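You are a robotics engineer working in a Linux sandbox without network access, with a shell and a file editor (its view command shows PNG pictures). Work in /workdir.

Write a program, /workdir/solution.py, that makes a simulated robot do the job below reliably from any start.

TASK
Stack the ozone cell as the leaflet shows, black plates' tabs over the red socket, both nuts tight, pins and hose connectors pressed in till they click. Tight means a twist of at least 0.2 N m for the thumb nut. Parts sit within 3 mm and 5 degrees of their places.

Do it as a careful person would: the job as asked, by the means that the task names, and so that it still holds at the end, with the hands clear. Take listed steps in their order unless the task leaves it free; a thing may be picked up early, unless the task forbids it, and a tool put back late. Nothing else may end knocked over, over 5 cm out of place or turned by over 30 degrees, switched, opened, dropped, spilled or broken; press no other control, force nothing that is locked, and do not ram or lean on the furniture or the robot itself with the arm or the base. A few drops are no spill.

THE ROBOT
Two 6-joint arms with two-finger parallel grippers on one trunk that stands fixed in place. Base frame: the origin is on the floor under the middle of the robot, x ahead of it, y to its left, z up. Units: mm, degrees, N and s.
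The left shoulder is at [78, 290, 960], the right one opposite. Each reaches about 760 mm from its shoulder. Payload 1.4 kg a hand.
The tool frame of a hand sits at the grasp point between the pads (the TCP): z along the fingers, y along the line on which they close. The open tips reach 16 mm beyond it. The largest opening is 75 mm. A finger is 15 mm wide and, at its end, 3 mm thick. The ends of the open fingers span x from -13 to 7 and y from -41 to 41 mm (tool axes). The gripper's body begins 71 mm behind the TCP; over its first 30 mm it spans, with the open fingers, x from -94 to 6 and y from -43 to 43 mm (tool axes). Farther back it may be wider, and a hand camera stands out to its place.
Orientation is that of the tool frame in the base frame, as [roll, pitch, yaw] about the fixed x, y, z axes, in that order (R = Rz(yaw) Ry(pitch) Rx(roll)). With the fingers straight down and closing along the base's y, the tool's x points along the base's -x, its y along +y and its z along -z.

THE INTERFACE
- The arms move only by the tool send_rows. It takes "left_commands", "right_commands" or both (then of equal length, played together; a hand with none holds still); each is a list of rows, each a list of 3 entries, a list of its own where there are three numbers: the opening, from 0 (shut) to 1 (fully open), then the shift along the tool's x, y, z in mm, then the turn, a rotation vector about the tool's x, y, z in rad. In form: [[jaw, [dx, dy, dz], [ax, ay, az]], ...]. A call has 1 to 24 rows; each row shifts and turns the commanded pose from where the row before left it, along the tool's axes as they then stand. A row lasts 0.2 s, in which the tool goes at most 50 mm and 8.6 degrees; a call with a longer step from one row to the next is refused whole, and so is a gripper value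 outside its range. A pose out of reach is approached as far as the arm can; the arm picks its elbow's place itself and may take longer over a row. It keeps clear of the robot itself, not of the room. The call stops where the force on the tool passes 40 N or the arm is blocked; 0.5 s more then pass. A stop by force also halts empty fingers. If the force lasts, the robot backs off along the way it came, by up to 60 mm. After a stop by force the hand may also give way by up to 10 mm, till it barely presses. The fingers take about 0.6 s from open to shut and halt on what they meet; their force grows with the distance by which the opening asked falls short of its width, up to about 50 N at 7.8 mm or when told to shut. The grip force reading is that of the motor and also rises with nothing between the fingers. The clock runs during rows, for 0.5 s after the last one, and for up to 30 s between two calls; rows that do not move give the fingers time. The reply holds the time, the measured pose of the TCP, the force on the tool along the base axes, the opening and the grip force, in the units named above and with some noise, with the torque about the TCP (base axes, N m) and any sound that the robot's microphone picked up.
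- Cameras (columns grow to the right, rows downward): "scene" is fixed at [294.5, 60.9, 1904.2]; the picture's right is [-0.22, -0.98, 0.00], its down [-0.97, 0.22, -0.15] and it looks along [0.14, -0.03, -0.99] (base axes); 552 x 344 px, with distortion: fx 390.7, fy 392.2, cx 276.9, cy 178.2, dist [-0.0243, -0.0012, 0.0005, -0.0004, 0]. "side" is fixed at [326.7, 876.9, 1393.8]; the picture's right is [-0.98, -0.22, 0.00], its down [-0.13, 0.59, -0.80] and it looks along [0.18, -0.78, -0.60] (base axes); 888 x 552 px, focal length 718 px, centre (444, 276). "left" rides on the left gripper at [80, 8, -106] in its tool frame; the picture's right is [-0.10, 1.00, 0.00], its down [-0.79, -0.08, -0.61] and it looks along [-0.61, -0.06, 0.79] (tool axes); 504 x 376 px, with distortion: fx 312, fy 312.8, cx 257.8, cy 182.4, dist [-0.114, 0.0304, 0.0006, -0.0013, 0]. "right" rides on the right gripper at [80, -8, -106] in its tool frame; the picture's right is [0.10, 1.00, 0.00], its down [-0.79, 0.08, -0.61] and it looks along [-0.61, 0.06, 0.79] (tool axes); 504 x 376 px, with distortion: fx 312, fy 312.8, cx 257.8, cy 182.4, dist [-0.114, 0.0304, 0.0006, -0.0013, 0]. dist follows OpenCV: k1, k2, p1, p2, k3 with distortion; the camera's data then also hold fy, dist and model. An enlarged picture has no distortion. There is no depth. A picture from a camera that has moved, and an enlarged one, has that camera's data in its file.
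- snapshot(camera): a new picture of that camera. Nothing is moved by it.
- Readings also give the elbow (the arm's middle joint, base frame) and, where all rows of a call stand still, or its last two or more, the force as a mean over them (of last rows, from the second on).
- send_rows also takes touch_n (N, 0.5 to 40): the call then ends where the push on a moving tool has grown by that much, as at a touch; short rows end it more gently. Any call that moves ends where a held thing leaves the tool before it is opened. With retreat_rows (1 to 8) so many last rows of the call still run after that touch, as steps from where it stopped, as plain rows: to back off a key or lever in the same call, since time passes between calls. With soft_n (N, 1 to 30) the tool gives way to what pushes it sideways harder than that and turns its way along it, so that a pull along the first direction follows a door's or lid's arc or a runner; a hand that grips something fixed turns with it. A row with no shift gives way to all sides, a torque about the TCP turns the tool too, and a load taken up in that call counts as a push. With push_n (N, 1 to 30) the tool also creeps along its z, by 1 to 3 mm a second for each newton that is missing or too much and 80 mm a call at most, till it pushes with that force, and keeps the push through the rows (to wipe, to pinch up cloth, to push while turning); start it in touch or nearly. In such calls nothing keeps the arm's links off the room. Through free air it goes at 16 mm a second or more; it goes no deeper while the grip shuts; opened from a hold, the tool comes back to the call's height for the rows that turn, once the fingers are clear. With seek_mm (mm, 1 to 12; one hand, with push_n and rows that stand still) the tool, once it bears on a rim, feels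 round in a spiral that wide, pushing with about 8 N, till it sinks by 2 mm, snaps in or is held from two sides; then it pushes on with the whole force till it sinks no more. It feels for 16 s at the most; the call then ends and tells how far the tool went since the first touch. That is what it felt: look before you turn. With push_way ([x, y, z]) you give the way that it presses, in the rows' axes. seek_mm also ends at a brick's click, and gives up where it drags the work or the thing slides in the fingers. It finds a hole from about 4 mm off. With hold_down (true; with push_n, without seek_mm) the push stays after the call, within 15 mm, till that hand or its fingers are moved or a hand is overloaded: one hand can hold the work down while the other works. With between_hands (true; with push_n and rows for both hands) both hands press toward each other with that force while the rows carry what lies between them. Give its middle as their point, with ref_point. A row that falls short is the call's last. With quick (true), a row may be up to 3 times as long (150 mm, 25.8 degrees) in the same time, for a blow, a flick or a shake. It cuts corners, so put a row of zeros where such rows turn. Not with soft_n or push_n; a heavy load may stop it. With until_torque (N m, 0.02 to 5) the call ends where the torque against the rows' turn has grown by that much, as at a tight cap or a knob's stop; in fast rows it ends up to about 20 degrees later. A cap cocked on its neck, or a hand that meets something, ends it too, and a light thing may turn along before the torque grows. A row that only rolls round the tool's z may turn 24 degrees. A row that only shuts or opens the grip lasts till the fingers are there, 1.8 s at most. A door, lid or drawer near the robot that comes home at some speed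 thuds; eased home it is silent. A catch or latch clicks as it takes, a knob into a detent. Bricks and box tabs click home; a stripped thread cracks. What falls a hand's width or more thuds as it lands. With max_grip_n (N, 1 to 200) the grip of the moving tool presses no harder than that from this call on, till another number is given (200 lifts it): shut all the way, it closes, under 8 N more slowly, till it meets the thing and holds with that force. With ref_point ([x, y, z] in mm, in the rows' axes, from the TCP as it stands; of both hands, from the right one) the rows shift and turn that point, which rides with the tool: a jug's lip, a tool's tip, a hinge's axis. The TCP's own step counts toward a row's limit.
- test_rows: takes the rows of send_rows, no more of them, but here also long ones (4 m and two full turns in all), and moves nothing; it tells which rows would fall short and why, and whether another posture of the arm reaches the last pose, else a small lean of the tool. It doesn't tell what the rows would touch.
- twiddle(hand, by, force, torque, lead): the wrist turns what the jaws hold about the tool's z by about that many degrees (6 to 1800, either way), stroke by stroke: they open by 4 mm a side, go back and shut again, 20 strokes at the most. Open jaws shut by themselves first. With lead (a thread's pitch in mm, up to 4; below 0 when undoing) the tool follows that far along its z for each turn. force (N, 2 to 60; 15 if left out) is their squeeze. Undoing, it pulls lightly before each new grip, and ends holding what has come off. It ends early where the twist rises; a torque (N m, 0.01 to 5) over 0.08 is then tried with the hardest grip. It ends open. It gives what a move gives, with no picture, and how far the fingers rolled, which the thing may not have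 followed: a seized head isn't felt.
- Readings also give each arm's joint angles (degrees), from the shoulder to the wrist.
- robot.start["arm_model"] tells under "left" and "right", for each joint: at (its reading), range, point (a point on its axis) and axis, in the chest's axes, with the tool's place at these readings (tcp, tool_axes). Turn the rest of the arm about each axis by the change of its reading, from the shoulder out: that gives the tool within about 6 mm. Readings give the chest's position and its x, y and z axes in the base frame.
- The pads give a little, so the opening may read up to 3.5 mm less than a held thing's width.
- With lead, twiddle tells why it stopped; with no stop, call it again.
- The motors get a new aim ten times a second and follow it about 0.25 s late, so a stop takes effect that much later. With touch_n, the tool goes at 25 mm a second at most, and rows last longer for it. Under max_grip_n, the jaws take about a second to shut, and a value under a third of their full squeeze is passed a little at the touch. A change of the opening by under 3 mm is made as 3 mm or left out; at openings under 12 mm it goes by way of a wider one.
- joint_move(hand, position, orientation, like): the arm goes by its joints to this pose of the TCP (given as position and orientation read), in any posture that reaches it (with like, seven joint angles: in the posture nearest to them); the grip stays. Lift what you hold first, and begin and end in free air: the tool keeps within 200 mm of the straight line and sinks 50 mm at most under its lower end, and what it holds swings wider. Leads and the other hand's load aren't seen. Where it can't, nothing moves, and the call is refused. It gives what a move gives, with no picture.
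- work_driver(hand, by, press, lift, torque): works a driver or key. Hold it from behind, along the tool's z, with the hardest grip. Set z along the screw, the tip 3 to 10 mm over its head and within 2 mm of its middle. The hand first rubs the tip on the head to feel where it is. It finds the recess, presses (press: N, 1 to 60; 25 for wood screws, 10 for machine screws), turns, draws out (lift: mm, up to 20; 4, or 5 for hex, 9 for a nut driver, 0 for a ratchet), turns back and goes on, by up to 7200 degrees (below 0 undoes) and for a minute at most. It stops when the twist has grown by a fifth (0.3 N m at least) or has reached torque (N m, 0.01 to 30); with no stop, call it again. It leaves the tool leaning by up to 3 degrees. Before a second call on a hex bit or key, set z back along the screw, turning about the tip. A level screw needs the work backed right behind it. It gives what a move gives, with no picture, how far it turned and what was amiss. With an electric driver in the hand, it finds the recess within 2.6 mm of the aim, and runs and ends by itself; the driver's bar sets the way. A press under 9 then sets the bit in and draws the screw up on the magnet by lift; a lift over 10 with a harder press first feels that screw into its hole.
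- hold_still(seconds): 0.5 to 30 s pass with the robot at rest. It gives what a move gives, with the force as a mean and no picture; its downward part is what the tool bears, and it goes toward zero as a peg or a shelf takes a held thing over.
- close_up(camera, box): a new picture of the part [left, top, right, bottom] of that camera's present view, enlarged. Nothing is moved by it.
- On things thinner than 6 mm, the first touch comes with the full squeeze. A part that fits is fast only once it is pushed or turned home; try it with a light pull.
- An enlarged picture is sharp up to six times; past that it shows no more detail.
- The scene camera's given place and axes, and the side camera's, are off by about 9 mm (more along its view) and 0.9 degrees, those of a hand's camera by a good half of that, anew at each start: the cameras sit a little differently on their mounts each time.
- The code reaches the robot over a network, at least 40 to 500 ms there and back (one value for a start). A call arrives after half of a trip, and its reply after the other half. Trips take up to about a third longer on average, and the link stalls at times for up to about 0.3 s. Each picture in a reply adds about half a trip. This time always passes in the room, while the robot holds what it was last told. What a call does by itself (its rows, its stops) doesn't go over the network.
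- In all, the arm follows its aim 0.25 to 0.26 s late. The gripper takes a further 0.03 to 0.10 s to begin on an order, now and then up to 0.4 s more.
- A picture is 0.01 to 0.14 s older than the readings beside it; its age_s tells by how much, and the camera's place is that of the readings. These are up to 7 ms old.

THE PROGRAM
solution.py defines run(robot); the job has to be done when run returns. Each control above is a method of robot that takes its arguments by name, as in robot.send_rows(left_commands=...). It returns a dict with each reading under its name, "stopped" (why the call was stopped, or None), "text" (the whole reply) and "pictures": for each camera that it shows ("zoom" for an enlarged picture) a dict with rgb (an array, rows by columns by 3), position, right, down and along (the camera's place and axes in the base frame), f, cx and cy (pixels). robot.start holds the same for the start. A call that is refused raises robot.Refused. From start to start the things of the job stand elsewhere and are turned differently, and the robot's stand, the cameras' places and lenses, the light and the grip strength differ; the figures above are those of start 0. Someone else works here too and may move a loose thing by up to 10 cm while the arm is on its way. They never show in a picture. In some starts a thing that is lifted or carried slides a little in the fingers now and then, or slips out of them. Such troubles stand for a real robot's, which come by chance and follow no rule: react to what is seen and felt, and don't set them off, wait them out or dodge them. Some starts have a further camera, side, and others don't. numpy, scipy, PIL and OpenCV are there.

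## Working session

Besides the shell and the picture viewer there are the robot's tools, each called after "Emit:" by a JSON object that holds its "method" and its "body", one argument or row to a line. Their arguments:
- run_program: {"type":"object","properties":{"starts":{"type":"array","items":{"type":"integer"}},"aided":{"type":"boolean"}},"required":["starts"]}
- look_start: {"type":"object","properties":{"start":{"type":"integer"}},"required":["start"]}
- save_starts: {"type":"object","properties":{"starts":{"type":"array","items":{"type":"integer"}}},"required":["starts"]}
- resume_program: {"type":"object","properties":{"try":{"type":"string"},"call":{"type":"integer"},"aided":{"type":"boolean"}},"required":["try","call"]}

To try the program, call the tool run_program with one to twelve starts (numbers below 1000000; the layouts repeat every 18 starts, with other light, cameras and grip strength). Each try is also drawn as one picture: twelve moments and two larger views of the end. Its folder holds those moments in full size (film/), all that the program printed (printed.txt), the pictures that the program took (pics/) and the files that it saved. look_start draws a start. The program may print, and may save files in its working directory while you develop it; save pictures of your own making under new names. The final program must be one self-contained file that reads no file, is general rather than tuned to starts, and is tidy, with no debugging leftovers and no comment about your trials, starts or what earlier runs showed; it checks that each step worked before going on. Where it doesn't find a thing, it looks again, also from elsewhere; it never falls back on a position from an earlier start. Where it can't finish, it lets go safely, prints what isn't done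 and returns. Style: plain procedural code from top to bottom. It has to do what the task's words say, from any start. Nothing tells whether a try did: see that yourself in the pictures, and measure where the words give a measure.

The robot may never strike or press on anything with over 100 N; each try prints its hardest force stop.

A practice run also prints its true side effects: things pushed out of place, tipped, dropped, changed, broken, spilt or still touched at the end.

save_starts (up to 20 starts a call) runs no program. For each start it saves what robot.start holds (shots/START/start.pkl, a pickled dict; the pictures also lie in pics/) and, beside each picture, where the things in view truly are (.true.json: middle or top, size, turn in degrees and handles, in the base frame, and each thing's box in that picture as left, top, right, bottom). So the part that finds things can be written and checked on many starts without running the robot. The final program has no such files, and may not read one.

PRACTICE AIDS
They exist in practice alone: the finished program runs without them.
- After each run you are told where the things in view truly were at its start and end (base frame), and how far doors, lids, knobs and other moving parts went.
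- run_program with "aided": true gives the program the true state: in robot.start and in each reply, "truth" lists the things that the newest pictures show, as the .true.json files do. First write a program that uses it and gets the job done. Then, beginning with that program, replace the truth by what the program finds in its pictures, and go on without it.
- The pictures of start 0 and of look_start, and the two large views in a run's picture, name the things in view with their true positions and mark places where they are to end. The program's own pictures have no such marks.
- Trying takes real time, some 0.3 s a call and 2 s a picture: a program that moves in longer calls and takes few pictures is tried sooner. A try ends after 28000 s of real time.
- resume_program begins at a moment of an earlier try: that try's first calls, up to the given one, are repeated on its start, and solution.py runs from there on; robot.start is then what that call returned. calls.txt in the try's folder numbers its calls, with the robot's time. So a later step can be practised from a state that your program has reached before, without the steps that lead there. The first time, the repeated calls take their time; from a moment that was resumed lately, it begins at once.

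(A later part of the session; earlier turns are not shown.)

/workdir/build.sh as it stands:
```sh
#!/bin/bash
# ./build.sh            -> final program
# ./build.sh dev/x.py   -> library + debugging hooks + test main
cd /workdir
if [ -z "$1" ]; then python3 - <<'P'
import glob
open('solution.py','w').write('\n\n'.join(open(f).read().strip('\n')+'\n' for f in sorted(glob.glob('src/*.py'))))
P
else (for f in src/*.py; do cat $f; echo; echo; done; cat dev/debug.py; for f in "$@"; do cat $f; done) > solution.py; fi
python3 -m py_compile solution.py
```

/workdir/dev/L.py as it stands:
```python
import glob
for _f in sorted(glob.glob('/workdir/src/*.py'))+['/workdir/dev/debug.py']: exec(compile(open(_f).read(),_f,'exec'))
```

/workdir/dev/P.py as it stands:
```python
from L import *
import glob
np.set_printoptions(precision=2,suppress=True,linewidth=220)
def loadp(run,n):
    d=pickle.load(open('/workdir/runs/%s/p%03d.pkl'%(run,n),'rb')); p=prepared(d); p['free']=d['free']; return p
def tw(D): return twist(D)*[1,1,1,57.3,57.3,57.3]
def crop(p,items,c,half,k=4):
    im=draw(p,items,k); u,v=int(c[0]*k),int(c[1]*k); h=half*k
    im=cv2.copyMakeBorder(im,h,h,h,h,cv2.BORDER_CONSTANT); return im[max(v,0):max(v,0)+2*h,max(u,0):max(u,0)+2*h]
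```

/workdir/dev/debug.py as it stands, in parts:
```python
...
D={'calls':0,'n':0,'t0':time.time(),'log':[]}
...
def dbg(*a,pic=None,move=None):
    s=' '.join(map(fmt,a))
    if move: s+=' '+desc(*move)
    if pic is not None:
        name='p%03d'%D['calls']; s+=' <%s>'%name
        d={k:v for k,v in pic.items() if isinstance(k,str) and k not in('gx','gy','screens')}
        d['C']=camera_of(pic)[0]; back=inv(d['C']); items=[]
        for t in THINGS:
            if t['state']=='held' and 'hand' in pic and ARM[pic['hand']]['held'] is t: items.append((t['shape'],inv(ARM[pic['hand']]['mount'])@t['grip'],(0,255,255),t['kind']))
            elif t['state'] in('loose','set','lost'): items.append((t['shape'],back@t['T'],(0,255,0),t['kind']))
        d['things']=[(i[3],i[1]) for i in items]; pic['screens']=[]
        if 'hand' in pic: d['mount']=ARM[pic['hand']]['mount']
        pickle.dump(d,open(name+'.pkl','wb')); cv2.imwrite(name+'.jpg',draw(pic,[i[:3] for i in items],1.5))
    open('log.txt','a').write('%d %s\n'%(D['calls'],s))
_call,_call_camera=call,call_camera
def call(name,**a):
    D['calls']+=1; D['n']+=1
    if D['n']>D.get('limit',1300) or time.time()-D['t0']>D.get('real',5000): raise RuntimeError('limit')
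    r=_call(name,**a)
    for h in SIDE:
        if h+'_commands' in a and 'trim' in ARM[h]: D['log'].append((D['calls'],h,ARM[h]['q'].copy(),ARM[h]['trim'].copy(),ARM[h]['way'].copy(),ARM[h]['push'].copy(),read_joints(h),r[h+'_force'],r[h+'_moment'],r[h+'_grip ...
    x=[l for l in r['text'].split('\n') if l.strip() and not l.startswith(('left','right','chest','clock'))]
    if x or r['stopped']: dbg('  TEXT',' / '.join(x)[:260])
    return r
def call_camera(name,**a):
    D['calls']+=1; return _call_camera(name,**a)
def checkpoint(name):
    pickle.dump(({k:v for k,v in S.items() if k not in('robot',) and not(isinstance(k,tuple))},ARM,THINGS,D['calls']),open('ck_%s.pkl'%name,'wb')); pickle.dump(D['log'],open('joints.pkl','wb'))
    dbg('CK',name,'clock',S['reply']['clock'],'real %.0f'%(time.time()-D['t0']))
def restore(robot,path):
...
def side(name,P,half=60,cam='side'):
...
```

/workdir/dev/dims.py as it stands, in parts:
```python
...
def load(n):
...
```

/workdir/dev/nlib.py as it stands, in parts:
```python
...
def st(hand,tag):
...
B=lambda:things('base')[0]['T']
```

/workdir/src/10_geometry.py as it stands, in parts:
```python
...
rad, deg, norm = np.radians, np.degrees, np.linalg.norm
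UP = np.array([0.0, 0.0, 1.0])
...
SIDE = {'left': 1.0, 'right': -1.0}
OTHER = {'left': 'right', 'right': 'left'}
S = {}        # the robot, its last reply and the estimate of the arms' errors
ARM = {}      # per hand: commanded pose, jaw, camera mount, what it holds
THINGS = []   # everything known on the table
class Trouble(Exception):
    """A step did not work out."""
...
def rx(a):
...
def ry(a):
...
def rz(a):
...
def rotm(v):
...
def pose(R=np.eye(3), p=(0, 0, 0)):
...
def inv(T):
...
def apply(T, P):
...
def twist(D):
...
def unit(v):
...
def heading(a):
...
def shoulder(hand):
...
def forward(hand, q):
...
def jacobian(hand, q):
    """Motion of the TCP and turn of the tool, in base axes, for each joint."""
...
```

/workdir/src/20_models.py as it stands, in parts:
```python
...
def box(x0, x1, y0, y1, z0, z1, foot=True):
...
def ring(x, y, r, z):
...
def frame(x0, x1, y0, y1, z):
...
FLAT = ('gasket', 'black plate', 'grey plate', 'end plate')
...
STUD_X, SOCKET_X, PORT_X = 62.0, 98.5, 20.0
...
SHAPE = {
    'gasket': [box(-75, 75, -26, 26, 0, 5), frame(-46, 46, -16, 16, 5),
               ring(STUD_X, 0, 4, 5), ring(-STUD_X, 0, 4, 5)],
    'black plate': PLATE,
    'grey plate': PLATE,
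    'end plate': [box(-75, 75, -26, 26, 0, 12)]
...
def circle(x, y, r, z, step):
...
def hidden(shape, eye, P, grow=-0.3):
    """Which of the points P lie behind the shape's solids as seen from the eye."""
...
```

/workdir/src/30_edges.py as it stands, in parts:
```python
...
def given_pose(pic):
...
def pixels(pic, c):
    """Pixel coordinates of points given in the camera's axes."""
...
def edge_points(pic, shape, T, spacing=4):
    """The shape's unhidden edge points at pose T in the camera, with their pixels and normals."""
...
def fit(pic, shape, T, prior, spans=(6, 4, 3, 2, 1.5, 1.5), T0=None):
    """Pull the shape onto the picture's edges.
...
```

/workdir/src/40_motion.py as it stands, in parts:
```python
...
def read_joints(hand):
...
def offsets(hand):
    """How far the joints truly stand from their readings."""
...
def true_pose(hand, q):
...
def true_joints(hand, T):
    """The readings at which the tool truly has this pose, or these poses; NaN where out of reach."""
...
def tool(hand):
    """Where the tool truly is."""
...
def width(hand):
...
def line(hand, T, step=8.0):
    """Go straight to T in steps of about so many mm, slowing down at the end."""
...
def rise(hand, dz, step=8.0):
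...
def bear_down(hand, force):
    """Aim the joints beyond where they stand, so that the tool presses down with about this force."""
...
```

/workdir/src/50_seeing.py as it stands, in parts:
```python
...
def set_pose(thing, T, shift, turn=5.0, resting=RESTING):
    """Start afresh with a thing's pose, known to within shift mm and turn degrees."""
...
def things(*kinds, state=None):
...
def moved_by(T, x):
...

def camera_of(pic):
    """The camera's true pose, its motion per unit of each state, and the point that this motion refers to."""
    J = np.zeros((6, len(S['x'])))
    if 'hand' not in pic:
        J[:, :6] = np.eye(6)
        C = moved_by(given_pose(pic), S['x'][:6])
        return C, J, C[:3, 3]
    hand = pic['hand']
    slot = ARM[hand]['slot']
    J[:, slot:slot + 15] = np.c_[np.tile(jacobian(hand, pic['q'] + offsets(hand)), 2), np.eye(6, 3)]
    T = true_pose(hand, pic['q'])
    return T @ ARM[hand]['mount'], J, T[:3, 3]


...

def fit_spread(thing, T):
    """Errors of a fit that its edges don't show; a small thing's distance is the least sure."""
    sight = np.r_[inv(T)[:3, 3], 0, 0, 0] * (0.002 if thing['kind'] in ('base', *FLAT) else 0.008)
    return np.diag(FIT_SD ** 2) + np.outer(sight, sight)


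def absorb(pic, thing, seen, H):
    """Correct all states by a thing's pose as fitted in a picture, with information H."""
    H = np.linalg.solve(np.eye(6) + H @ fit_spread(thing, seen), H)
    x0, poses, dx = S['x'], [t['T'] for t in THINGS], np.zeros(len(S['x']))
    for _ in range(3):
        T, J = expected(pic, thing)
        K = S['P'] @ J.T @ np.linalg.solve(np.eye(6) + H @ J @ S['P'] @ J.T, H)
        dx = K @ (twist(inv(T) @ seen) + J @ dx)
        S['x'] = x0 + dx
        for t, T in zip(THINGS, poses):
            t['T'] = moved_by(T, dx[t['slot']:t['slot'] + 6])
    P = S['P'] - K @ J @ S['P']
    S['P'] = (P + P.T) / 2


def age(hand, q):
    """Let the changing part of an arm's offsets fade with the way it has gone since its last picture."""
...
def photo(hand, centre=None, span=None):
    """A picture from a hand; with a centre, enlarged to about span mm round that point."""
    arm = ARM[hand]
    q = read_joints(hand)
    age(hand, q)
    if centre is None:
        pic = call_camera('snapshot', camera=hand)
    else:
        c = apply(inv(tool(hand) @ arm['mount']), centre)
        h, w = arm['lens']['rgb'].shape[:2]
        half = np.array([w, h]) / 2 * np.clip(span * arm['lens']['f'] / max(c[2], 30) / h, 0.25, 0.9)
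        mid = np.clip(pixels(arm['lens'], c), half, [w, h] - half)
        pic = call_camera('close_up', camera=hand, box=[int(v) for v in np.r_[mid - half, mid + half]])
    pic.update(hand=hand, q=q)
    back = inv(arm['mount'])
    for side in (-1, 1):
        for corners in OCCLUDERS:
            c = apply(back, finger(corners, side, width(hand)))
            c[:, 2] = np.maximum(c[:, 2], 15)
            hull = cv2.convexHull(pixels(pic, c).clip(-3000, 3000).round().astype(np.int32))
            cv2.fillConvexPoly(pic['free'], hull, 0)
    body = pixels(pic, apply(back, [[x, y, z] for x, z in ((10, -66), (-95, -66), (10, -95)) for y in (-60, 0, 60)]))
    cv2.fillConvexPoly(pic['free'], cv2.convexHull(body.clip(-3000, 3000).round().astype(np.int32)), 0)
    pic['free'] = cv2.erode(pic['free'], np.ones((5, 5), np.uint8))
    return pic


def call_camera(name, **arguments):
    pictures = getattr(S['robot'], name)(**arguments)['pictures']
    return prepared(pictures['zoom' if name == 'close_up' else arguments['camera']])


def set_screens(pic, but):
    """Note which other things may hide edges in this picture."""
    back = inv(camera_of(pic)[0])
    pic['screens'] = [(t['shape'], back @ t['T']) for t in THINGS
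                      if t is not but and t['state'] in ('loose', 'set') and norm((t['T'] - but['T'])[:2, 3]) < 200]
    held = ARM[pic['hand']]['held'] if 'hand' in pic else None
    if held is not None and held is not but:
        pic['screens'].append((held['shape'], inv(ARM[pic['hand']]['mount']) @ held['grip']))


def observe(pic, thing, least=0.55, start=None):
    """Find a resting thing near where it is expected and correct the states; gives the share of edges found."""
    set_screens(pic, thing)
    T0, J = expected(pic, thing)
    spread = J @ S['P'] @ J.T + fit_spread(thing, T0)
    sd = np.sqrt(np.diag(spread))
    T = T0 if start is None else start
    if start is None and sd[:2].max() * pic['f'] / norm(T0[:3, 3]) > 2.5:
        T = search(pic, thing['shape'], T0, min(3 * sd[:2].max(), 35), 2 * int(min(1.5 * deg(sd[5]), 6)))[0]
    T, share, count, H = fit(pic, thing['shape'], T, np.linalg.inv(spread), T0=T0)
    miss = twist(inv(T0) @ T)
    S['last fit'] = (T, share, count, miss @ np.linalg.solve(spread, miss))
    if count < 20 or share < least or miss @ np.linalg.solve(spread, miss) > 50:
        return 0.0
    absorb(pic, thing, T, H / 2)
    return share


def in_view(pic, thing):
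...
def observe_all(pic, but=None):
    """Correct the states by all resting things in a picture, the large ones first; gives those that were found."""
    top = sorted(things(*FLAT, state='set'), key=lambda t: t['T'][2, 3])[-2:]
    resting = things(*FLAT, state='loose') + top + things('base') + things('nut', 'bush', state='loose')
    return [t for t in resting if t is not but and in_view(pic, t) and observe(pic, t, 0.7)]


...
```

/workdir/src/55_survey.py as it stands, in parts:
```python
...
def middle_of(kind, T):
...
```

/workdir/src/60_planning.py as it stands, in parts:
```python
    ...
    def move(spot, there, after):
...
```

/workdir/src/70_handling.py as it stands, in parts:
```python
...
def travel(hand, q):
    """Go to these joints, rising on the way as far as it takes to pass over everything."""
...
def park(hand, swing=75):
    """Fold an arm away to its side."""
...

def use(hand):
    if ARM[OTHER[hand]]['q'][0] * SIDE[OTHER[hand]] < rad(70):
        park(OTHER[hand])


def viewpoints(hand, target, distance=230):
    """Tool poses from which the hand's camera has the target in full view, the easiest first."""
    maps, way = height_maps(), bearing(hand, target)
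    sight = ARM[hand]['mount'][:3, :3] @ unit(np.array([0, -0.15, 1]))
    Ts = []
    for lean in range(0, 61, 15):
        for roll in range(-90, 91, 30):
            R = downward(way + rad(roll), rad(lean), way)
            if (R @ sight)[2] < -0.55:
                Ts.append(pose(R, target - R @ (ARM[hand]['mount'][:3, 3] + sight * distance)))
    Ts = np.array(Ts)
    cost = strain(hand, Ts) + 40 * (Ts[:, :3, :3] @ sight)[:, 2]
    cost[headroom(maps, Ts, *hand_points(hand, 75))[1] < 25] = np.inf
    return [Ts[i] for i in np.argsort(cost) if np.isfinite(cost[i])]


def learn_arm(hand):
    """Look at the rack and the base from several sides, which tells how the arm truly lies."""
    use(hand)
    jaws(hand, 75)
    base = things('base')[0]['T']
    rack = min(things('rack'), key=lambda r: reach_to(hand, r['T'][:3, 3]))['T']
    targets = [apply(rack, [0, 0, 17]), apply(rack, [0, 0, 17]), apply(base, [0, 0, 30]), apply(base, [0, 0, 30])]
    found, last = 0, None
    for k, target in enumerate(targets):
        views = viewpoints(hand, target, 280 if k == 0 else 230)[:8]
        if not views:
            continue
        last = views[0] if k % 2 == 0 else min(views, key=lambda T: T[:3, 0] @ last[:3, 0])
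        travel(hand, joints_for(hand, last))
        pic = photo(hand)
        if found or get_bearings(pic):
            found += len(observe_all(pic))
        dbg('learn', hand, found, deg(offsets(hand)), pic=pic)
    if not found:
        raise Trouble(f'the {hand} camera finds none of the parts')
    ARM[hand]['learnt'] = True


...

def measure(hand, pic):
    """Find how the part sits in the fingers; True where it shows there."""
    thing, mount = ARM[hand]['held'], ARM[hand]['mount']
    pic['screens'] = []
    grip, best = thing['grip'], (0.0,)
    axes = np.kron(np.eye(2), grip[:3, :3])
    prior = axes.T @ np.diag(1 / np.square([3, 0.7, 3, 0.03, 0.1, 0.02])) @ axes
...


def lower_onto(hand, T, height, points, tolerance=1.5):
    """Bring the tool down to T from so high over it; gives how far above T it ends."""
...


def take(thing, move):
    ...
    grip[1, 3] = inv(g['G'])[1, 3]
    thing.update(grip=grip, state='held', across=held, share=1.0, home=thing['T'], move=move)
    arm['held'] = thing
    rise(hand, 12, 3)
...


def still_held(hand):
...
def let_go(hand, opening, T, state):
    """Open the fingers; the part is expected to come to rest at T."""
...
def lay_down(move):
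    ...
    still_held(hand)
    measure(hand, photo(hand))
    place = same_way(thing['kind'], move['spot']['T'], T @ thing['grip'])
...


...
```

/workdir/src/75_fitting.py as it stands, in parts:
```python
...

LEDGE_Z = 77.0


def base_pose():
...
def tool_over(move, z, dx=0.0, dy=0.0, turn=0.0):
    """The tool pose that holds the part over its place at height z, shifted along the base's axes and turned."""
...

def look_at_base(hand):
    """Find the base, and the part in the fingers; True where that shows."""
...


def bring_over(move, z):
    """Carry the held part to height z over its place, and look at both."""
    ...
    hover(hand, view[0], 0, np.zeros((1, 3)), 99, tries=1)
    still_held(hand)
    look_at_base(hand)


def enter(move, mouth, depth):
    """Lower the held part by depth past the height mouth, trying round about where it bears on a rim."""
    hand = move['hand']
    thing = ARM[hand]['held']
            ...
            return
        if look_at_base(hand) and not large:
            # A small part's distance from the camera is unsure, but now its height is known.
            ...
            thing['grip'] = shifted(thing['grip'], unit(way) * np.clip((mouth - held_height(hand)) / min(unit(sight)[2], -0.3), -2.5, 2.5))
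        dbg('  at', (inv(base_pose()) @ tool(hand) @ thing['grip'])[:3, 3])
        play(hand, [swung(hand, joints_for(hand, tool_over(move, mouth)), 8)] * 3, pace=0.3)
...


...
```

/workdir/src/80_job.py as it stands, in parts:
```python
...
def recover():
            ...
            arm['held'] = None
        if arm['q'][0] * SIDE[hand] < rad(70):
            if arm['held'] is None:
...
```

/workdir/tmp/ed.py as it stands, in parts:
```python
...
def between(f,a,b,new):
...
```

```bash
cd /workdir; python3 - <<'E'
import sys; sys.path.insert(0,'tmp'); from ed import *
f='src/50_seeing.py'
between(f,'def camera_of','def fit_spread','''def loosen(thing, sd):
    """A thing may have moved by about this much; a held one in the tool's axes, about the TCP."""
    i = slice(thing['slot'], thing['slot'] + 6)
    S['P'][i, i] += np.diag(np.square(sd))


def unsettle(shift, turn):
    """The base may have slid by about so many mm and degrees, with all that is on it."""
    base = things('base')[0]
    J = np.zeros((len(S['x']), 3))
    for t in [base] + [t for t in THINGS if t['state'] == 'set']:
        J[t['slot'] + np.array([0, 1, 5]), [0, 1, 2]] = 1
        J[t['slot']:t['slot'] + 3, 2] = np.cross(UP, (t['T'] - base['T'])[:3, 3])
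    S['P'] += J @ np.diag(np.square([shift, shift, rad(turn)])) @ J.T


def tool_motion(hand, q):
    """The tool's true pose, and its motion per unit of each state."""
    J, slot = np.zeros((6, len(S['x']))), ARM[hand]['slot']
    J[:, slot:slot + 15] = np.c_[np.tile(jacobian(hand, q + offsets(hand)), 2), np.eye(6, 3)]
    return true_pose(hand, q), J


def carried(J, arm):
    """The same motions, as seen at a point that lies so far from theirs."""
    return np.r_[J[:3] + np.cross(J[3:].T, arm).T, J[3:]]


def camera_of(pic):
    """The camera's true pose, and its motion per unit of each state."""
    if 'hand' not in pic:
        return moved_by(given_pose(pic), S['x'][:6]), np.eye(6, len(S['x']))
    T, J = tool_motion(pic['hand'], pic['q'])
    C = T @ ARM[pic['hand']]['mount']
    return C, carried(J, (C - T)[:3, 3])


def motion_of(thing):
    """A thing's motion per unit of each state; brings a held thing's pose up to date."""
    if thing['state'] != 'held':
        return np.eye(6, len(S['x']), thing['slot'])
    T, J = tool_motion(thing['hand'], read_joints(thing['hand']))
    J[:, thing['slot']:thing['slot'] + 6] = np.kron(np.eye(2), T[:3, :3])
    thing['T'] = T @ thing['grip']
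    return carried(J, (thing['T'] - T)[:3, 3])


def expected(pic, thing):
    """A thing's pose in the camera, and how it changes (along its own axes) with the states."""
    own, (C, J) = motion_of(thing), camera_of(pic)
    return inv(C) @ thing['T'], np.kron(np.eye(2), thing['T'][:3, :3].T) @ (own - carried(J, (thing['T'] - C)[:3, 3]))


''')
between(f,'def absorb','def age','''def correct(dx):
    S['x'] = S['x'] + dx
    for t in THINGS:
        step = dx[t['slot']:t['slot'] + 6]
        if t['state'] == 'held':
            t['grip'] = pose(rotm(step[3:]), step[:3]) @ t['grip']
        else:
            t['T'] = moved_by(t['T'], step)


def absorb(pic, thing, seen, H):
    """Correct all states by a thing's pose as fitted in a picture, with information H."""
    H = np.linalg.solve(np.eye(6) + H @ fit_spread(thing, seen), H)
    dx = np.zeros(len(S['x']))
    for _ in range(3):
        T, J = expected(pic, thing)
        K = S['P'] @ J.T @ np.linalg.solve(np.eye(6) + H @ J @ S['P'] @ J.T, H)
        step = K @ (twist(inv(T) @ seen) + J @ dx) - dx
        correct(step)
        dx += step
    P = S['P'] - K @ J @ S['P']
    S['P'] = (P + P.T) / 2


def absorb_touch(thing, z):
    """Correct all states by knowing that a held thing rests so high over the base."""
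    base = things('base')[0]
    J = motion_of(thing)[2] - motion_of(base)[2]
    miss = z - (inv(base['T']) @ thing['T'])[2, 3]
    if abs(miss) < 3:
        K = S['P'] @ J / (J @ S['P'] @ J + 0.4 ** 2)
        correct(K * miss)
        S['P'] -= np.outer(K, J @ S['P'])


''')
sub(f,'''    q = read_joints(hand)
    age(hand, q)
    if centre is None:''','''    if centre is None:''')
sub(f,"    pic.update(hand=hand, q=q)\n","""    pic.update(hand=hand, q=read_joints(hand))
    for each in SIDE:
        age(each, read_joints(each))
""")
sub(f,"pictures = getattr(S['robot'], name)(**arguments)['pictures']","pictures = call(name, **arguments)['pictures']")
between(f,'def set_screens','def observe(','''def set_screens(pic, but):
    """Note which other things may hide edges in this picture."""
    back = inv(camera_of(pic)[0])
    for t in THINGS:
        motion_of(t)
    pic['screens'] = [(t['shape'], back @ t['T']) for t in THINGS
                      if t is not but and t['state'] != 'lost' and norm((t['T'] - but['T'])[:2, 3]) < 200]
    if 'hand' in pic:
        other = OTHER[pic['hand']]
        w = width(other) / 2
        boxes = [box(*x, *sorted([side * w, side * (w + t)]), *z) for side in (-1, 1)
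                 for x, t, z in (((-14, 8), 4, (5, 17)), ((-27, 9), 7, (-14, 5)), ((-60, 9), 25, (-70, -14)))]
        pic['screens'].append((boxes + [box(-94, 6, -45, 45, -200, -70), box(0, 110, -25, 25, -135, -90)], back @ tool(other)))


''')
sub(f,"if t is not but and in_view(pic, t) and observe(pic, t, 0.7)]","if t is not but and in_view(pic, t) and observe(pic, t, 0.7)]")
f='src/70_handling.py'
between(f,'def measure(','def lower_onto','''def measure(pic, thing, slipped=False):
    """Find how a part sits in the fingers, searching wider where it may have slipped; True where it shows."""
    if slipped:
        loosen(thing, [3, 0.7, 3, 0.15 if thing['kind'] == 'gasket' else 0.03, 0.1, 0.02])
    set_screens(pic, thing)
    T0, J = expected(pic, thing)
    prior = np.linalg.inv(J @ S['P'] @ J.T + fit_spread(thing, T0))
    slips = [pose(rx(rad(a))) for a in (-12, 12) if thing['kind'] == 'gasket'] + [pose(ry(rad(a))) for a in (-8, 8, -18, 18)]
    slips += [pose(p=ry(a) @ [r, 0, 0]) for r in (3, 7) for a in np.arange(6) * np.pi / 3]
    best = (0.0,)
    for slip in [np.eye(4)] + slips * slipped:
        start = T0 @ inv(thing['grip']) @ slip @ thing['grip']
        T, share, count, H = fit(pic, thing['shape'], start, prior, spans=(9, 6, 4, 3, 2, 1.5, 1.5), T0=T0)
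        best = max(best, (share * (count > 20), T, H), key=lambda b: b[0])
        if best[0] > min(0.9, thing['share'] - 0.04):
            break
    G = thing['grip']
    if best[0] > 0.45:
        absorb(pic, thing, best[1], best[2] / 2)
        thing['share'] = best[0]
    dbg('held', pic['hand'], thing['kind'], best[0], count, twist(thing['grip'] @ inv(G)) * [1, 1, 1, 57, 57, 57], width(thing['hand']))
    return best[0] > 0.45


''')
sub(f,"""    thing.update(grip=grip, state='held', across=held, share=1.0, home=thing['T'], move=move)
""","""    thing.update(grip=grip, hand=hand, state='held', across=held, share=1.0, home=thing['T'], move=move)
    set_pose(thing, thing['T'], 0.5, 0.5)
""")
sub(f,"measure(hand, photo(hand))","measure(photo(hand), thing, True)")
sub(f,'def viewpoints(hand, target, distance=230):','def viewpoints(hand, target, distance=230):')
sub(f,'''def learn_arm(hand):''','''def balls(hand, q):
    """Middles and radii of balls that together cover an arm."""
    T, R = forward(hand, q), rz(q[0])
    elbow = shoulder(hand) + R @ ry(q[1]) @ [0, 0, 264]
    wrist = elbow + R @ ry(q[1] + q[2]) @ [-60, 0, 245]
    tool_balls = np.array([[0, 0, 0, 25], [-15, 0, -45, 50], [-44, 0, -95, 72], [-44, 0, -166, 60], [90, 0, -115, 35], [40, 0, -125, 25]])
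    links = np.r_[np.linspace(shoulder(hand), elbow, 4), np.linspace(elbow, wrist, 5)]
    return np.r_[links, apply(T, tool_balls[:, :3])], np.r_[np.full(len(links), 60), tool_balls[:, 3]]


def gap_between_arms(hand, q):
    (P, r), (Q, s) = balls(hand, q), balls(OTHER[hand], ARM[OTHER[hand]]['q'])
    return (norm(P[:, None] - Q, axis=2) - r[:, None] - s).min()


def watch(hand, target):
    """Bring a hand's camera to see the target across the other camera's line of sight; True where it can."""
    other = tool(OTHER[hand]) @ ARM[OTHER[hand]]['mount']
    sight = unit((target - other[:3, 3])[:2])
    options = []
    for distance in (240, 300, 370):
        for rank, T in enumerate(viewpoints(hand, target, distance)):
            q = true_joints(hand, T)
            if min(gap_between_arms(hand, step) for step in np.linspace(ARM[hand]['q'], q, 10)) > 30:
                own = target - (T @ ARM[hand]['mount'])[:3, 3]
                seen = not any(hidden(t['shape'], inv(t['T'])[:3, :3] @ (target - own) + inv(t['T'])[:3, 3], apply(inv(t['T']), [target]), 3)
                               for t in things('end plate', 'nut', 'red pin', 'black pin', 'connector', state='set'))
                options.append((rank + distance / 10 + 60 * (unit(own[:2]) @ sight) ** 2 + 50 * (not seen), q))
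    if options:
        travel(hand, min(options, key=lambda o: o[0])[1])
        dbg('watch', hand, min(o[0] for o in options), deg(ARM[hand]['q']), gap_between_arms(hand, ARM[hand]['q']))
    return bool(options)


def learn_arm(hand):''')
f='src/75_fitting.py'
between(f,'def look_at_base','def bring_over','''def look_at_work(hand, slipped=False):
    """Find the base and the part in the fingers, also from the other hand where that is watching."""
    thing = ARM[hand]['held']
    loosen(thing, np.r_[0.4, 0.1, 0.4, rad([0.3, 1, 0.3])])
    pic = photo(hand)
    seen = observe_all(pic)
    found = measure(pic, thing, slipped)
    dbg('base', [t['kind'] for t in seen], S['last fit'][1:], deg(offsets(hand)), pic=pic)
    if thing['kind'] not in FLAT:
        span = 105 if thing['kind'].endswith('pin') else 70
        near = photo(hand, middle_of(thing['kind'], thing['T']), span)
        found = measure(near, thing)
        dbg('near', pic=near)
        if not parked(OTHER[hand]):
            near = photo(OTHER[hand], thing['T'][:3, 3] + 10 * UP, 170)
            seen = observe_all(near)
            measure(near, thing)
            dbg('other', [t['kind'] for t in seen], (inv(base_pose()) @ thing['T'])[:3, 3], deg((inv(base_pose()) @ thing['T'])[:2, 2]), pic=near)
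    return found


''')
sub(f,'''    still_held(hand)
    look_at_base(hand)
''','''    still_held(hand)
    if thing['kind'] in PLUGS and watch(OTHER[hand], apply(base_pose(), [*move['place'][:2, 3], z + 10])):
        pic = photo(OTHER[hand])
        dbg('watch', [t['kind'] for t in observe_all(pic)], pic=pic)
    if not look_at_work(hand, True):
        raise Trouble(f'the {thing["kind"]} does not show in the fingers')
''')
between(f,"        if look_at_base(hand) and not large:","        dbg('  at'","""        look_at_work(hand, large)
        if not large:
            absorb_touch(thing, mouth)
""")
sub(f,"LEDGE_Z = 77.0\n","LEDGE_Z = 77.0\nPLUGS = ('red pin', 'black pin', 'connector')\n")
f='src/70_handling.py'
sub(f,'''def use(hand):
    if ARM[OTHER[hand]]['q'][0] * SIDE[OTHER[hand]] < rad(70):
''','''def parked(hand):
    return ARM[hand]['q'][0] * SIDE[hand] > rad(70)


def use(hand):
    if not parked(OTHER[hand]):
''')
sub('src/80_job.py',"if arm['q'][0] * SIDE[hand] < rad(70):","if not parked(hand):")
sub('dev/debug.py','''def call_camera(name,**a):
    D['calls']+=1; return _call_camera(name,**a)
''','')
sub('dev/debug.py',"_call,_call_camera=call,call_camera","_call=call")
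sub('dev/debug.py',"if t['state']=='held' and 'hand' in pic and ARM[pic['hand']]['held'] is t: items.append((t['shape'],inv(ARM[pic['hand']]['mount'])@t['grip'],(0,255,255),t['kind']))","if t['state']=='held': motion_of(t); items.append((t['shape'],back@t['T'],(0,255,255),t['kind']))")
sub('dev/debug.py',"elif t['state'] in('loose','set','lost')","elif t['state'] in('loose','lost') or t['kind'] not in FLAT[:3] or t is S.get('in work')")
sub('dev/debug.py',"name='p%03d'%D['calls']","name='p%03d'%pic.get('no',D['calls'])")
sub('dev/debug.py',"def checkpoint(name):","_photo=photo\ndef photo(*a,**k):\n    p=_photo(*a,**k); p['no']=D['calls']; return p\ndef checkpoint(name):")
sub('dev/debug.py',"if x or r['stopped']:","if name not in('snapshot','close_up') and (x or r['stopped']):")
sub('dev/debug.py',"pickle.dump(({k:v for k,v in S.items() if k not in('robot',) and","S['reply']=dict(S['reply'],pictures={}); pickle.dump(({k:v for k,v in S.items() if k not in('robot',) and")
E
grep -n "camera_of" src/*.py | grep -v "\[0\]"; cat dev/nlib.py - > dev/n7.py <<'E'
@guarded
def run(robot):
    restore(robot,'029_start6/ck_socket'); D.update(limit=160); S['reply']=robot.start; hand=S['hand']; move=S['move']; thing=S['nut']; thing['hand']=hand
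    n=min(things('nut'),key=lambda t:(inv(B())@t['T'])[0,3]); n['state']='lost'
    set_pose(thing,thing['T'],1,1); unsettle(1,0.3)
    for t in things('end plate'): loosen(t,[.7,.7,1,0,0,.005])
    line(hand,tool_over(move,27),3)
    watch('left',apply(B(),[SOCKET_X,0,60])); pic=photo('left'); dbg('watch', [t['kind'] for t in observe_all(pic)], pic=pic)
    look_at_work(hand,True); look_at_work(hand); checkpoint('watch')
    c=np.zeros(2)
    at=lambda:(inv(B())@tool(hand)@S['nut']['grip'])[:3,3]-[SOCKET_X,0,0]
    for k,d in enumerate([(0,0)]*4+[heading(a)[:2]*r for r in (1.2,) for a in rad([0,120,240,180,300,60])]):
        line(hand,tool_over(move,28,*(c+d)),3); a=at()
        line(hand,tool_over(move,14,*(c+d)),2); dbg(k,d,'up',a,'down',at(),S['reply'][hand+'_force'])
        if at()[2]<19.5: break
        if k<4: look_at_work(hand)
        c+=0.7*(d-at()[:2])
    else: return
    for z in (8,2,-4): line(hand,tool_over(move,z,*(c+d)),2); st(hand,'line')
    look_at_work(hand)
    checkpoint('in')
    ARM[hand]['q']=read_joints(hand)
    for f in range(3,40,3):
        bear_down(hand,f); st(hand,'push %d'%f)
        if 'click' in S['reply']['text']: break
    bear_down(hand,0); st(hand,'free')
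    look_at_work(hand); park('left')
    let_go(hand,30,tool(hand)@S['nut']['grip'],'set'); rise(hand,60); park(hand)
    side('s2',apply(B(),[SOCKET_X,0,50]),30)
    checkpoint('14')
E
./build.sh dev/n7.py
```

```text
src/50_seeing.py:76:def camera_of(pic):
src/50_seeing.py:97:    own, (C, J) = motion_of(thing), camera_of(pic)
```

Emit:
{"method": "resume_program", "body": {
  "try": "029_start6",
  "call": 724
}}

```text
start 6: the program crashed; ended at 1952 s after 3 calls; force stops 0; side effects: cell nut on the floor; cell pin red is still touched; picture: runs/031_start6/film.png
truly, at the start (base frame, mm): cell gasket middle [362.0, 343.0, 759.0], turned -84.0 degrees; anode plate middle [525.0, 378.0, 758.0], turned -84.0 degrees; cell gasket middle [444.0, 352.0, 759.0], turned -84.0 degrees; cathode plate middle [608.0, 387.0, 758.0], turned -84.0 degrees; cell gasket middle [412.0, -215.0, 759.0], turned -101.0 degrees; anode plate middle [660.0, -245.0, 758.0], turned -101.0 degrees; cell gasket middle [494.0, -231.0, 759.0], turned -101.0 degrees; cathode plate middle [578.0, -229.0, 758.0], turned -101.0 degrees; cell gasket middle [632.0, -29.0, 759.0], turned -95.0 degrees; end plate middle [623.0, 142.0, 749.0], turned -84.0 degrees; spacer bush middle [365.0, 169.0, 745.0], turned 177.0 degrees; spacer bush middle [442.0, -108.0, 745.0], turned 106.0 degrees; thumb nut middle [379.0, -49.0, 748.0], turned 164.0 degrees; hose connector middle [701.0, -331.0, 748.0], turned -51.0 degrees; red terminal pin middle [533.0, -397.0, 787.0], turned 172.0 degrees; thumb nut middle [372.0, 4.0, 748.0], turned 96.0 degrees
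truly, at the end (base frame, mm): cell gasket middle [501.0, 40.0, 784.0], turned 90.0 degrees; anode plate middle [499.0, 58.0, 774.0], turned -90.0 degrees; cell gasket middle [501.0, 40.0, 770.0], turned 90.0 degrees; cathode plate middle [499.0, 22.0, 795.0], turned 90.0 degrees; cell gasket middle [500.0, 40.0, 791.0], turned -91.0 degrees; anode plate middle [500.0, 57.0, 787.0], turned -90.0 degrees; cell gasket middle [501.0, 40.0, 777.0], turned -90.0 degrees; cathode plate middle [500.0, 23.0, 781.0], turned 90.0 degrees; cell gasket middle [500.0, 39.0, 798.0], turned -90.0 degrees; end plate middle [500.0, 40.0, 809.0], turned -90.0 degrees; spacer bush middle [499.0, 102.0, 817.0], turned -137.0 degrees; spacer bush middle [499.0, -21.0, 818.0], turned 91.0 degrees; thumb nut middle [500.0, 102.0, 830.0], turned -173.0 degrees; hose connector middle [701.0, -331.0, 748.0], turned -51.0 degrees; red terminal pin middle [499.0, 136.0, 808.0], turned -161.0 degrees; hose connector middle [403.0, -474.0, 748.0], turned 88.0 degrees
Traceback (most recent call last):
  File "solution.py", line 2109, in run
    try: f(robot)
         ~^^^^^^^
  File "solution.py", line 2127, in run
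    watch('left',apply(B(),[SOCKET_X,0,60])); pic=photo('left'); dbg('watch', [t['kind'] for t in observe_all(pic)], pic=pic)
                                                  ~~~~~^^^^^^^^
  File "solution.py", line 2092, in photo
    p=_photo(*a,**k); p['no']=D['calls']; return p
  File "solution.py", line 810, in photo
    pic.update(hand=hand, q=read_joints(hand))
                            ~~~~~~~~~~~^^^^^^
  File "solution.py", line 480, in read_joints
    q = inverse(hand, reading(hand))
                      ~~~~~~~^^^^^^
  File "solution.py", line 475, in reading
    R = Rotation.from_euler('xyz', reply[hand + '_orientation'], degrees=True).as_matrix()
                                   ~~~~~^^^^^^^^^^^^^^^^^^^^^^^
KeyError: 'left_orientation'

During handling of the above exception, another exception occurred:

Traceback (most recent call last):
  File "solution.py", line 2110, in run
    except Exception: dbg('EXC',traceback.format_exc()[-700:]); checkpoint('exc'); print('EXC')
                                                                ~~~~~~~~~~^^^^^^^
  File "solution.py", line 2095, in checkpoint
    dbg('CK',name,'clock',S['reply']['clock'],'real %.0f'%(time.time()-D['t0']))
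                          ~~~~~~~~~~^^^^^^^^^
KeyError: 'clock'
```

```bash
cd /workdir; cut -c1-400 runs/031_start6/log.txt | sed 's/tilt//; s/yaw//' | grep -v near | tail -70
```

```text
726 watch left 45.0 [-16.8 5. 97.9 60.9 4.7 0.5] 44.4
727 EXC dbg('watch', [t['kind'] for t in observe_all(pic)], pic=pic) ~~~~~^^^^^^^^ File "solution.py", line 2092, in photo p=_photo(*a,**k); p['no']=D['calls']; return p File "solution.py", line 810, in photo pic.update(hand=hand, q=read_joints(hand)) ~~~~~~~~~~~^^^^^^ File "solution.py", line 480, in read_joints q = inverse(hand, reading(hand)) ~~~~~~~^^^^^^ File "solution.py", line 475, in readi
```

```bash
cd /workdir; python3 - <<'E'
import sys; sys.path.insert(0,'tmp'); from ed import *
sub('src/50_seeing.py',"pictures = call(name, **arguments)['pictures']","pictures = getattr(S['robot'], name)(**arguments)['pictures']")
sub('dev/debug.py',"_call=call","_call,_call_camera=call,call_camera")
sub('dev/debug.py',"_photo=photo","def call_camera(name,**a):\n    D['calls']+=1; return _call_camera(name,**a)\n_photo=photo")
E
./build.sh dev/n7.py
```

```text
(no output)
```

Emit:
{"method": "resume_program", "body": {
  "try": "029_start6",
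  "call": 724
}}

```text
start 6: the program ran to its end; ended at 2027 s after 41 calls; force stops 0; side effects: cell nut on the floor; cell pin red is still touched; picture: runs/032_start6/film.png
truly, at the start (base frame, mm): cell gasket middle [362.0, 343.0, 759.0], turned -84.0 degrees; anode plate middle [525.0, 378.0, 758.0], turned -84.0 degrees; cell gasket middle [444.0, 352.0, 759.0], turned -84.0 degrees; cathode plate middle [608.0, 387.0, 758.0], turned -84.0 degrees; cell gasket middle [412.0, -215.0, 759.0], turned -101.0 degrees; anode plate middle [660.0, -245.0, 758.0], turned -101.0 degrees; cell gasket middle [494.0, -231.0, 759.0], turned -101.0 degrees; cathode plate middle [578.0, -229.0, 758.0], turned -101.0 degrees; cell gasket middle [632.0, -29.0, 759.0], turned -95.0 degrees; end plate middle [623.0, 142.0, 749.0], turned -84.0 degrees; spacer bush middle [365.0, 169.0, 745.0], turned 177.0 degrees; spacer bush middle [442.0, -108.0, 745.0], turned 106.0 degrees; thumb nut middle [379.0, -49.0, 748.0], turned 164.0 degrees; hose connector middle [701.0, -331.0, 748.0], turned -51.0 degrees; red terminal pin middle [533.0, -397.0, 787.0], turned 172.0 degrees; thumb nut middle [372.0, 4.0, 748.0], turned 96.0 degrees
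truly, at the end (base frame, mm): cell gasket middle [501.0, 40.0, 784.0], turned 90.0 degrees; anode plate middle [500.0, 58.0, 774.0], turned -90.0 degrees; cell gasket middle [501.0, 40.0, 770.0], turned 90.0 degrees; cathode plate middle [499.0, 22.0, 795.0], turned 90.0 degrees; cell gasket middle [500.0, 40.0, 791.0], turned -91.0 degrees; anode plate middle [501.0, 57.0, 787.0], turned -90.0 degrees; cell gasket middle [501.0, 40.0, 777.0], turned -90.0 degrees; cathode plate middle [500.0, 23.0, 781.0], turned 90.0 degrees; cell gasket middle [500.0, 39.0, 798.0], turned -90.0 degrees; end plate middle [500.0, 40.0, 809.0], turned -90.0 degrees; spacer bush middle [500.0, 102.0, 817.0], turned -137.0 degrees; spacer bush middle [500.0, -21.0, 818.0], turned 91.0 degrees; thumb nut middle [500.0, 102.0, 830.0], turned -173.0 degrees; hose connector middle [701.0, -331.0, 748.0], turned -51.0 degrees; red terminal pin middle [502.0, 139.0, 807.0], turned -163.0 degrees; hose connector middle [403.0, -474.0, 748.0], turned 88.0 degrees
```

```bash
cd /workdir; cut -c1-300 runs/032_start6/log.txt | sed 's/tilt//; s/yaw//' | grep -v near | tail -70
```

```text
726 watch left 45.0 [-16.8 5. 97.9 60.9 4.7 0.5] 44.4
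727 watch () <p727>
728 held right red pin 0.64 47 [0.3 -0.1 -0.3 0.1 0.3 -0.1] 13.3
728 base (end plate) (0.47 30 0.00) [-0.4 0.4 0.7 1.3 -2.4 -0.7] <p728>
729 held right red pin 0.76 82 [1. -0.2 -1.4 0. 0.5 0. ] 13.3
730 held left red pin 0.41 27 [-0. -0.1 -0. -0. -0. -0. ] 13.3
730 other (end plate) [94. 1.8 23.5] [0.9 -0.7] <p730>
731 held right red pin 0.67 48 [-0. -0.1 -0. 0. -0. -0. ] 13.3
731 base (end plate) (0.47 30 0.07) [-0.4 0.4 0.8 1.2 -2.5 -0.7] <p731>
732 held right red pin 0.73 82 [0.1 -0.1 -0.2 0. 0.1 0. ] 13.3
733 held left red pin 0.39 28 [-0. -0.1 -0. -0. -0. -0. ] 13.3
733 other (end plate) [93.8 1.9 23.7] [0.9 -0.7] <p733>
733 CK watch clock 1951.7 real 19
735 0 (0 0) up [-2.4 1.3 25.3] down [-2.2 2.2 20.6] (-0.90 -3.20 4.50)
736 held right red pin 0.66 47 [-0. -0.1 -0.1 0. 0. -0. ] 13.3
736 base () (0.49 37 0.07) [-0.4 0.4 0.7 1.2 -2.5 -0.7] <p736>
737 held right red pin 0.70 86 [0.1 -0.1 -0.2 -0. 0.1 0. ] 13.3
738 held left red pin 0.39 23 [-0. -0.1 -0. -0. 0. -0. ] 13.3
738 other () [96. 2.4 20.7] [0.5 -0.7] <p738>
740 1 (0 0) up [-2.5 2. 24.3] down [-2.1 1.5 20.6] (-2.20 -2.30 5.20)
741 held right red pin 0.70 40 [-0. -0.1 -0. 0. -0. -0. ] 13.3
741 base (end plate) (0.40 35 0.10) [-0.4 0.3 0.8 1.2 -2.5 -0.7] <p741>
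742 held right red pin 0.80 80 [-0. -0.1 -0.1 -0. -0.1 0. ] 13.3
743 held left red pin 0.40 25 [-0. -0.1 -0. 0. 0. 0. ] 13.3
743 other (end plate) [96.1 0.9 21.5] [0.4 -0.8] <p743>
745 2 (0 0) up [-2.9 0.7 26.3] down [-2.4 -0. 21.8] (-2.60 -4.20 5.00)
746 held right red pin 0.67 46 [-0. -0.1 -0. 0. -0.1 -0. ] 13.3
746 base (end plate) (0.43 28 0.03) [-0.4 0.3 0.8 1.3 -2.5 -0.7] <p746>
747 held right red pin 0.77 78 [0. -0.1 -0.1 -0. 0.1 0. ] 13.3
748 held left red pin 0.36 25 [-0. -0.1 -0. 0. -0. 0. ] 13.3
748 other (end plate) [95.9 0.2 21.8] [0.8 -0.9] <p748>
750 3 (0 0) up [-2.5 -0.1 24.2] down [-2.4 0.2 21.6] (-2.10 -4.70 5.30)
751 held right red pin 0.70 46 [-0. -0.1 -0. 0. -0.1 -0. ] 13.3
751 base (end plate) (0.46 28 0.06) [-0.5 0.3 0.8 1.3 -2.5 -0.8] <p751>
752 held right red pin 0.66 64 [0. -0.1 -0.1 -0. 0. 0. ] 13.3
753 held left red pin 0.40 25 [-0. -0.1 -0. -0. 0. 0. ] 13.3
753 other (end plate) [96. -0. 21.8] [1.1 -0.9] <p753>
755 4 [1.2 0. ] up [-2.7 -0.4 24.3] down [-2.3 -0.1 22. ] (-4.00 -5.40 5.80)
757 5 [-0.6 1. ] up [-2.5 -0.5 23.7] down [-2.3 -0.1 21.9] (-2.50 -4.20 7.00)
759 6 [-0.6 -1. ] up [-2.3 -0.5 25. ] down [-1.9 -0.1 22. ] (-2.90 -5.50 6.70)
761 7 [-1.2 0. ] up [-2.1 -0.6 23.7] down [-1.8 -0.3 21.8] (-4.20 -5.00 7.20)
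763 8 [0.6 -1. ] up [-1.7 -0.4 24.3] down [-1.8 -0.4 21.9] (-4.10 -6.20 7.00)
765 9 [0.6 1. ] up [-1.9 -0.7 23.7] down [-1.2 -0.5 22. ] (-1.90 -5.00 6.90)
```

```bash
cd /workdir/runs/032_start6; python3 ../../tmp/mont.py ../../tmp/m.png 3 0.8 p727.jpg p730.jpg p753.jpg
```

```text
(no output)
```

View /workdir/tmp/m.png

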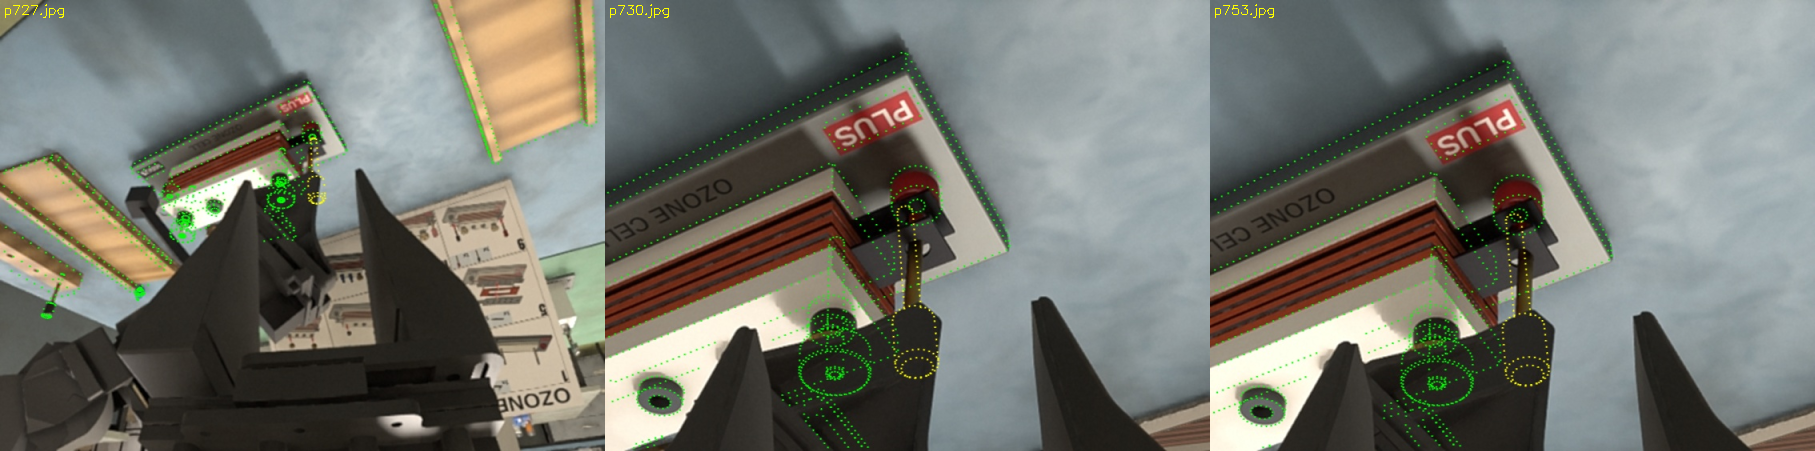

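```bash
cd /workdir/dev; python3 - <<'E'
from P import *
ims=[]
s,a,TH,_=pickle.load(open('../runs/032_start6/ck_watch.pkl','rb'))
B=[t for t in TH if t['kind']=='base'][0]['T']
for t in TH:
    if t['state']=='set': print(t['kind'],tw(inv(B)@t['T']))
for n in (730,753):
    p=loadp('032_start6',n); Tb=[T for k,T in p['things'] if k=='base'][0]
    stack=[(t['shape'],Tb@inv(B)@t['T']) for t in TH if t['state']=='set']
    p['screens']=stack
    T,sh,c,_=fit(p,SHAPE['base'],Tb,[3,3,3,.01,.01,.01]); print(n,'base',sh,c,tw(inv(Tb)@T))
    c=pixels(p,apply(T,[SOCKET_X,0,45])); k=5; h=60
    im=cv2.resize(p['rgb'][:,:,::-1],None,fx=k,fy=k,interpolation=cv2.INTER_CUBIC); im=(255*(im/255.)**.6).astype(np.uint8)
    p['screens']=[]
    for shp,U,col in (([ring(SOCKET_X,0,5,45),ring(SOCKET_X,0,10,22),frame(75,109,-12,12,45)],T,(0,255,0)),):
        P,uv,nn=edge_points(p,shp,U,3)
        for u in (uv+.5)*k-.5: cv2.circle(im,(int(u[0]*16),int(u[1]*16)),16,col,-1,cv2.LINE_AA,4)
    ims.append(im[int(c[1]-h)*k:int(c[1]+h)*k,int(c[0]-h)*k:int(c[0]+h)*k])
cv2.imwrite('../tmp/m.png',np.hstack(ims))
E
```

```text
gasket [ 0.23 -0.18 45.42 -0.19  0.01  0.06]
gasket [ -0.11  -0.86  38.66   0.12  -0.53 179.88]
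gasket [   0.41   -0.65   25.58    0.06    0.91 -179.86]
gasket [ 0.35 -0.64 31.29 -0.19 -0.16 -0.05]
gasket [-0.31 -0.25 52.41  1.25 -0.13 -0.09]
black plate [ 0.13  0.57 28.94 -0.14  0.31 -0.02]
black plate [ 0.93 -0.32 42.76 -0.24 -0.05 -0.14]
grey plate [  -1.22    0.62   50.88    0.24   -0.01 -180.01]
grey plate [  0.31  -0.39  36.66   0.29   0.77 179.89]
end plate [ 0.14 -0.34 57.09 -0.29 -0.04 -0.31]
bush [ 60.88   1.26  63.32  -0.68  -1.42 -44.99]
bush [ -61.79    0.14   68.59   -0.48    0.4  -105.02]
nut [62.    0.01 77.99 -0.01  0.01  0.  ]
730 base 0.4987012987012987 385 [-1.15 -1.51 -0.31  0.7   0.06 -0.12]
753 base 0.5184210526315789 380 [-1.1  -1.82 -0.56  0.6   0.24 -0.29]
```

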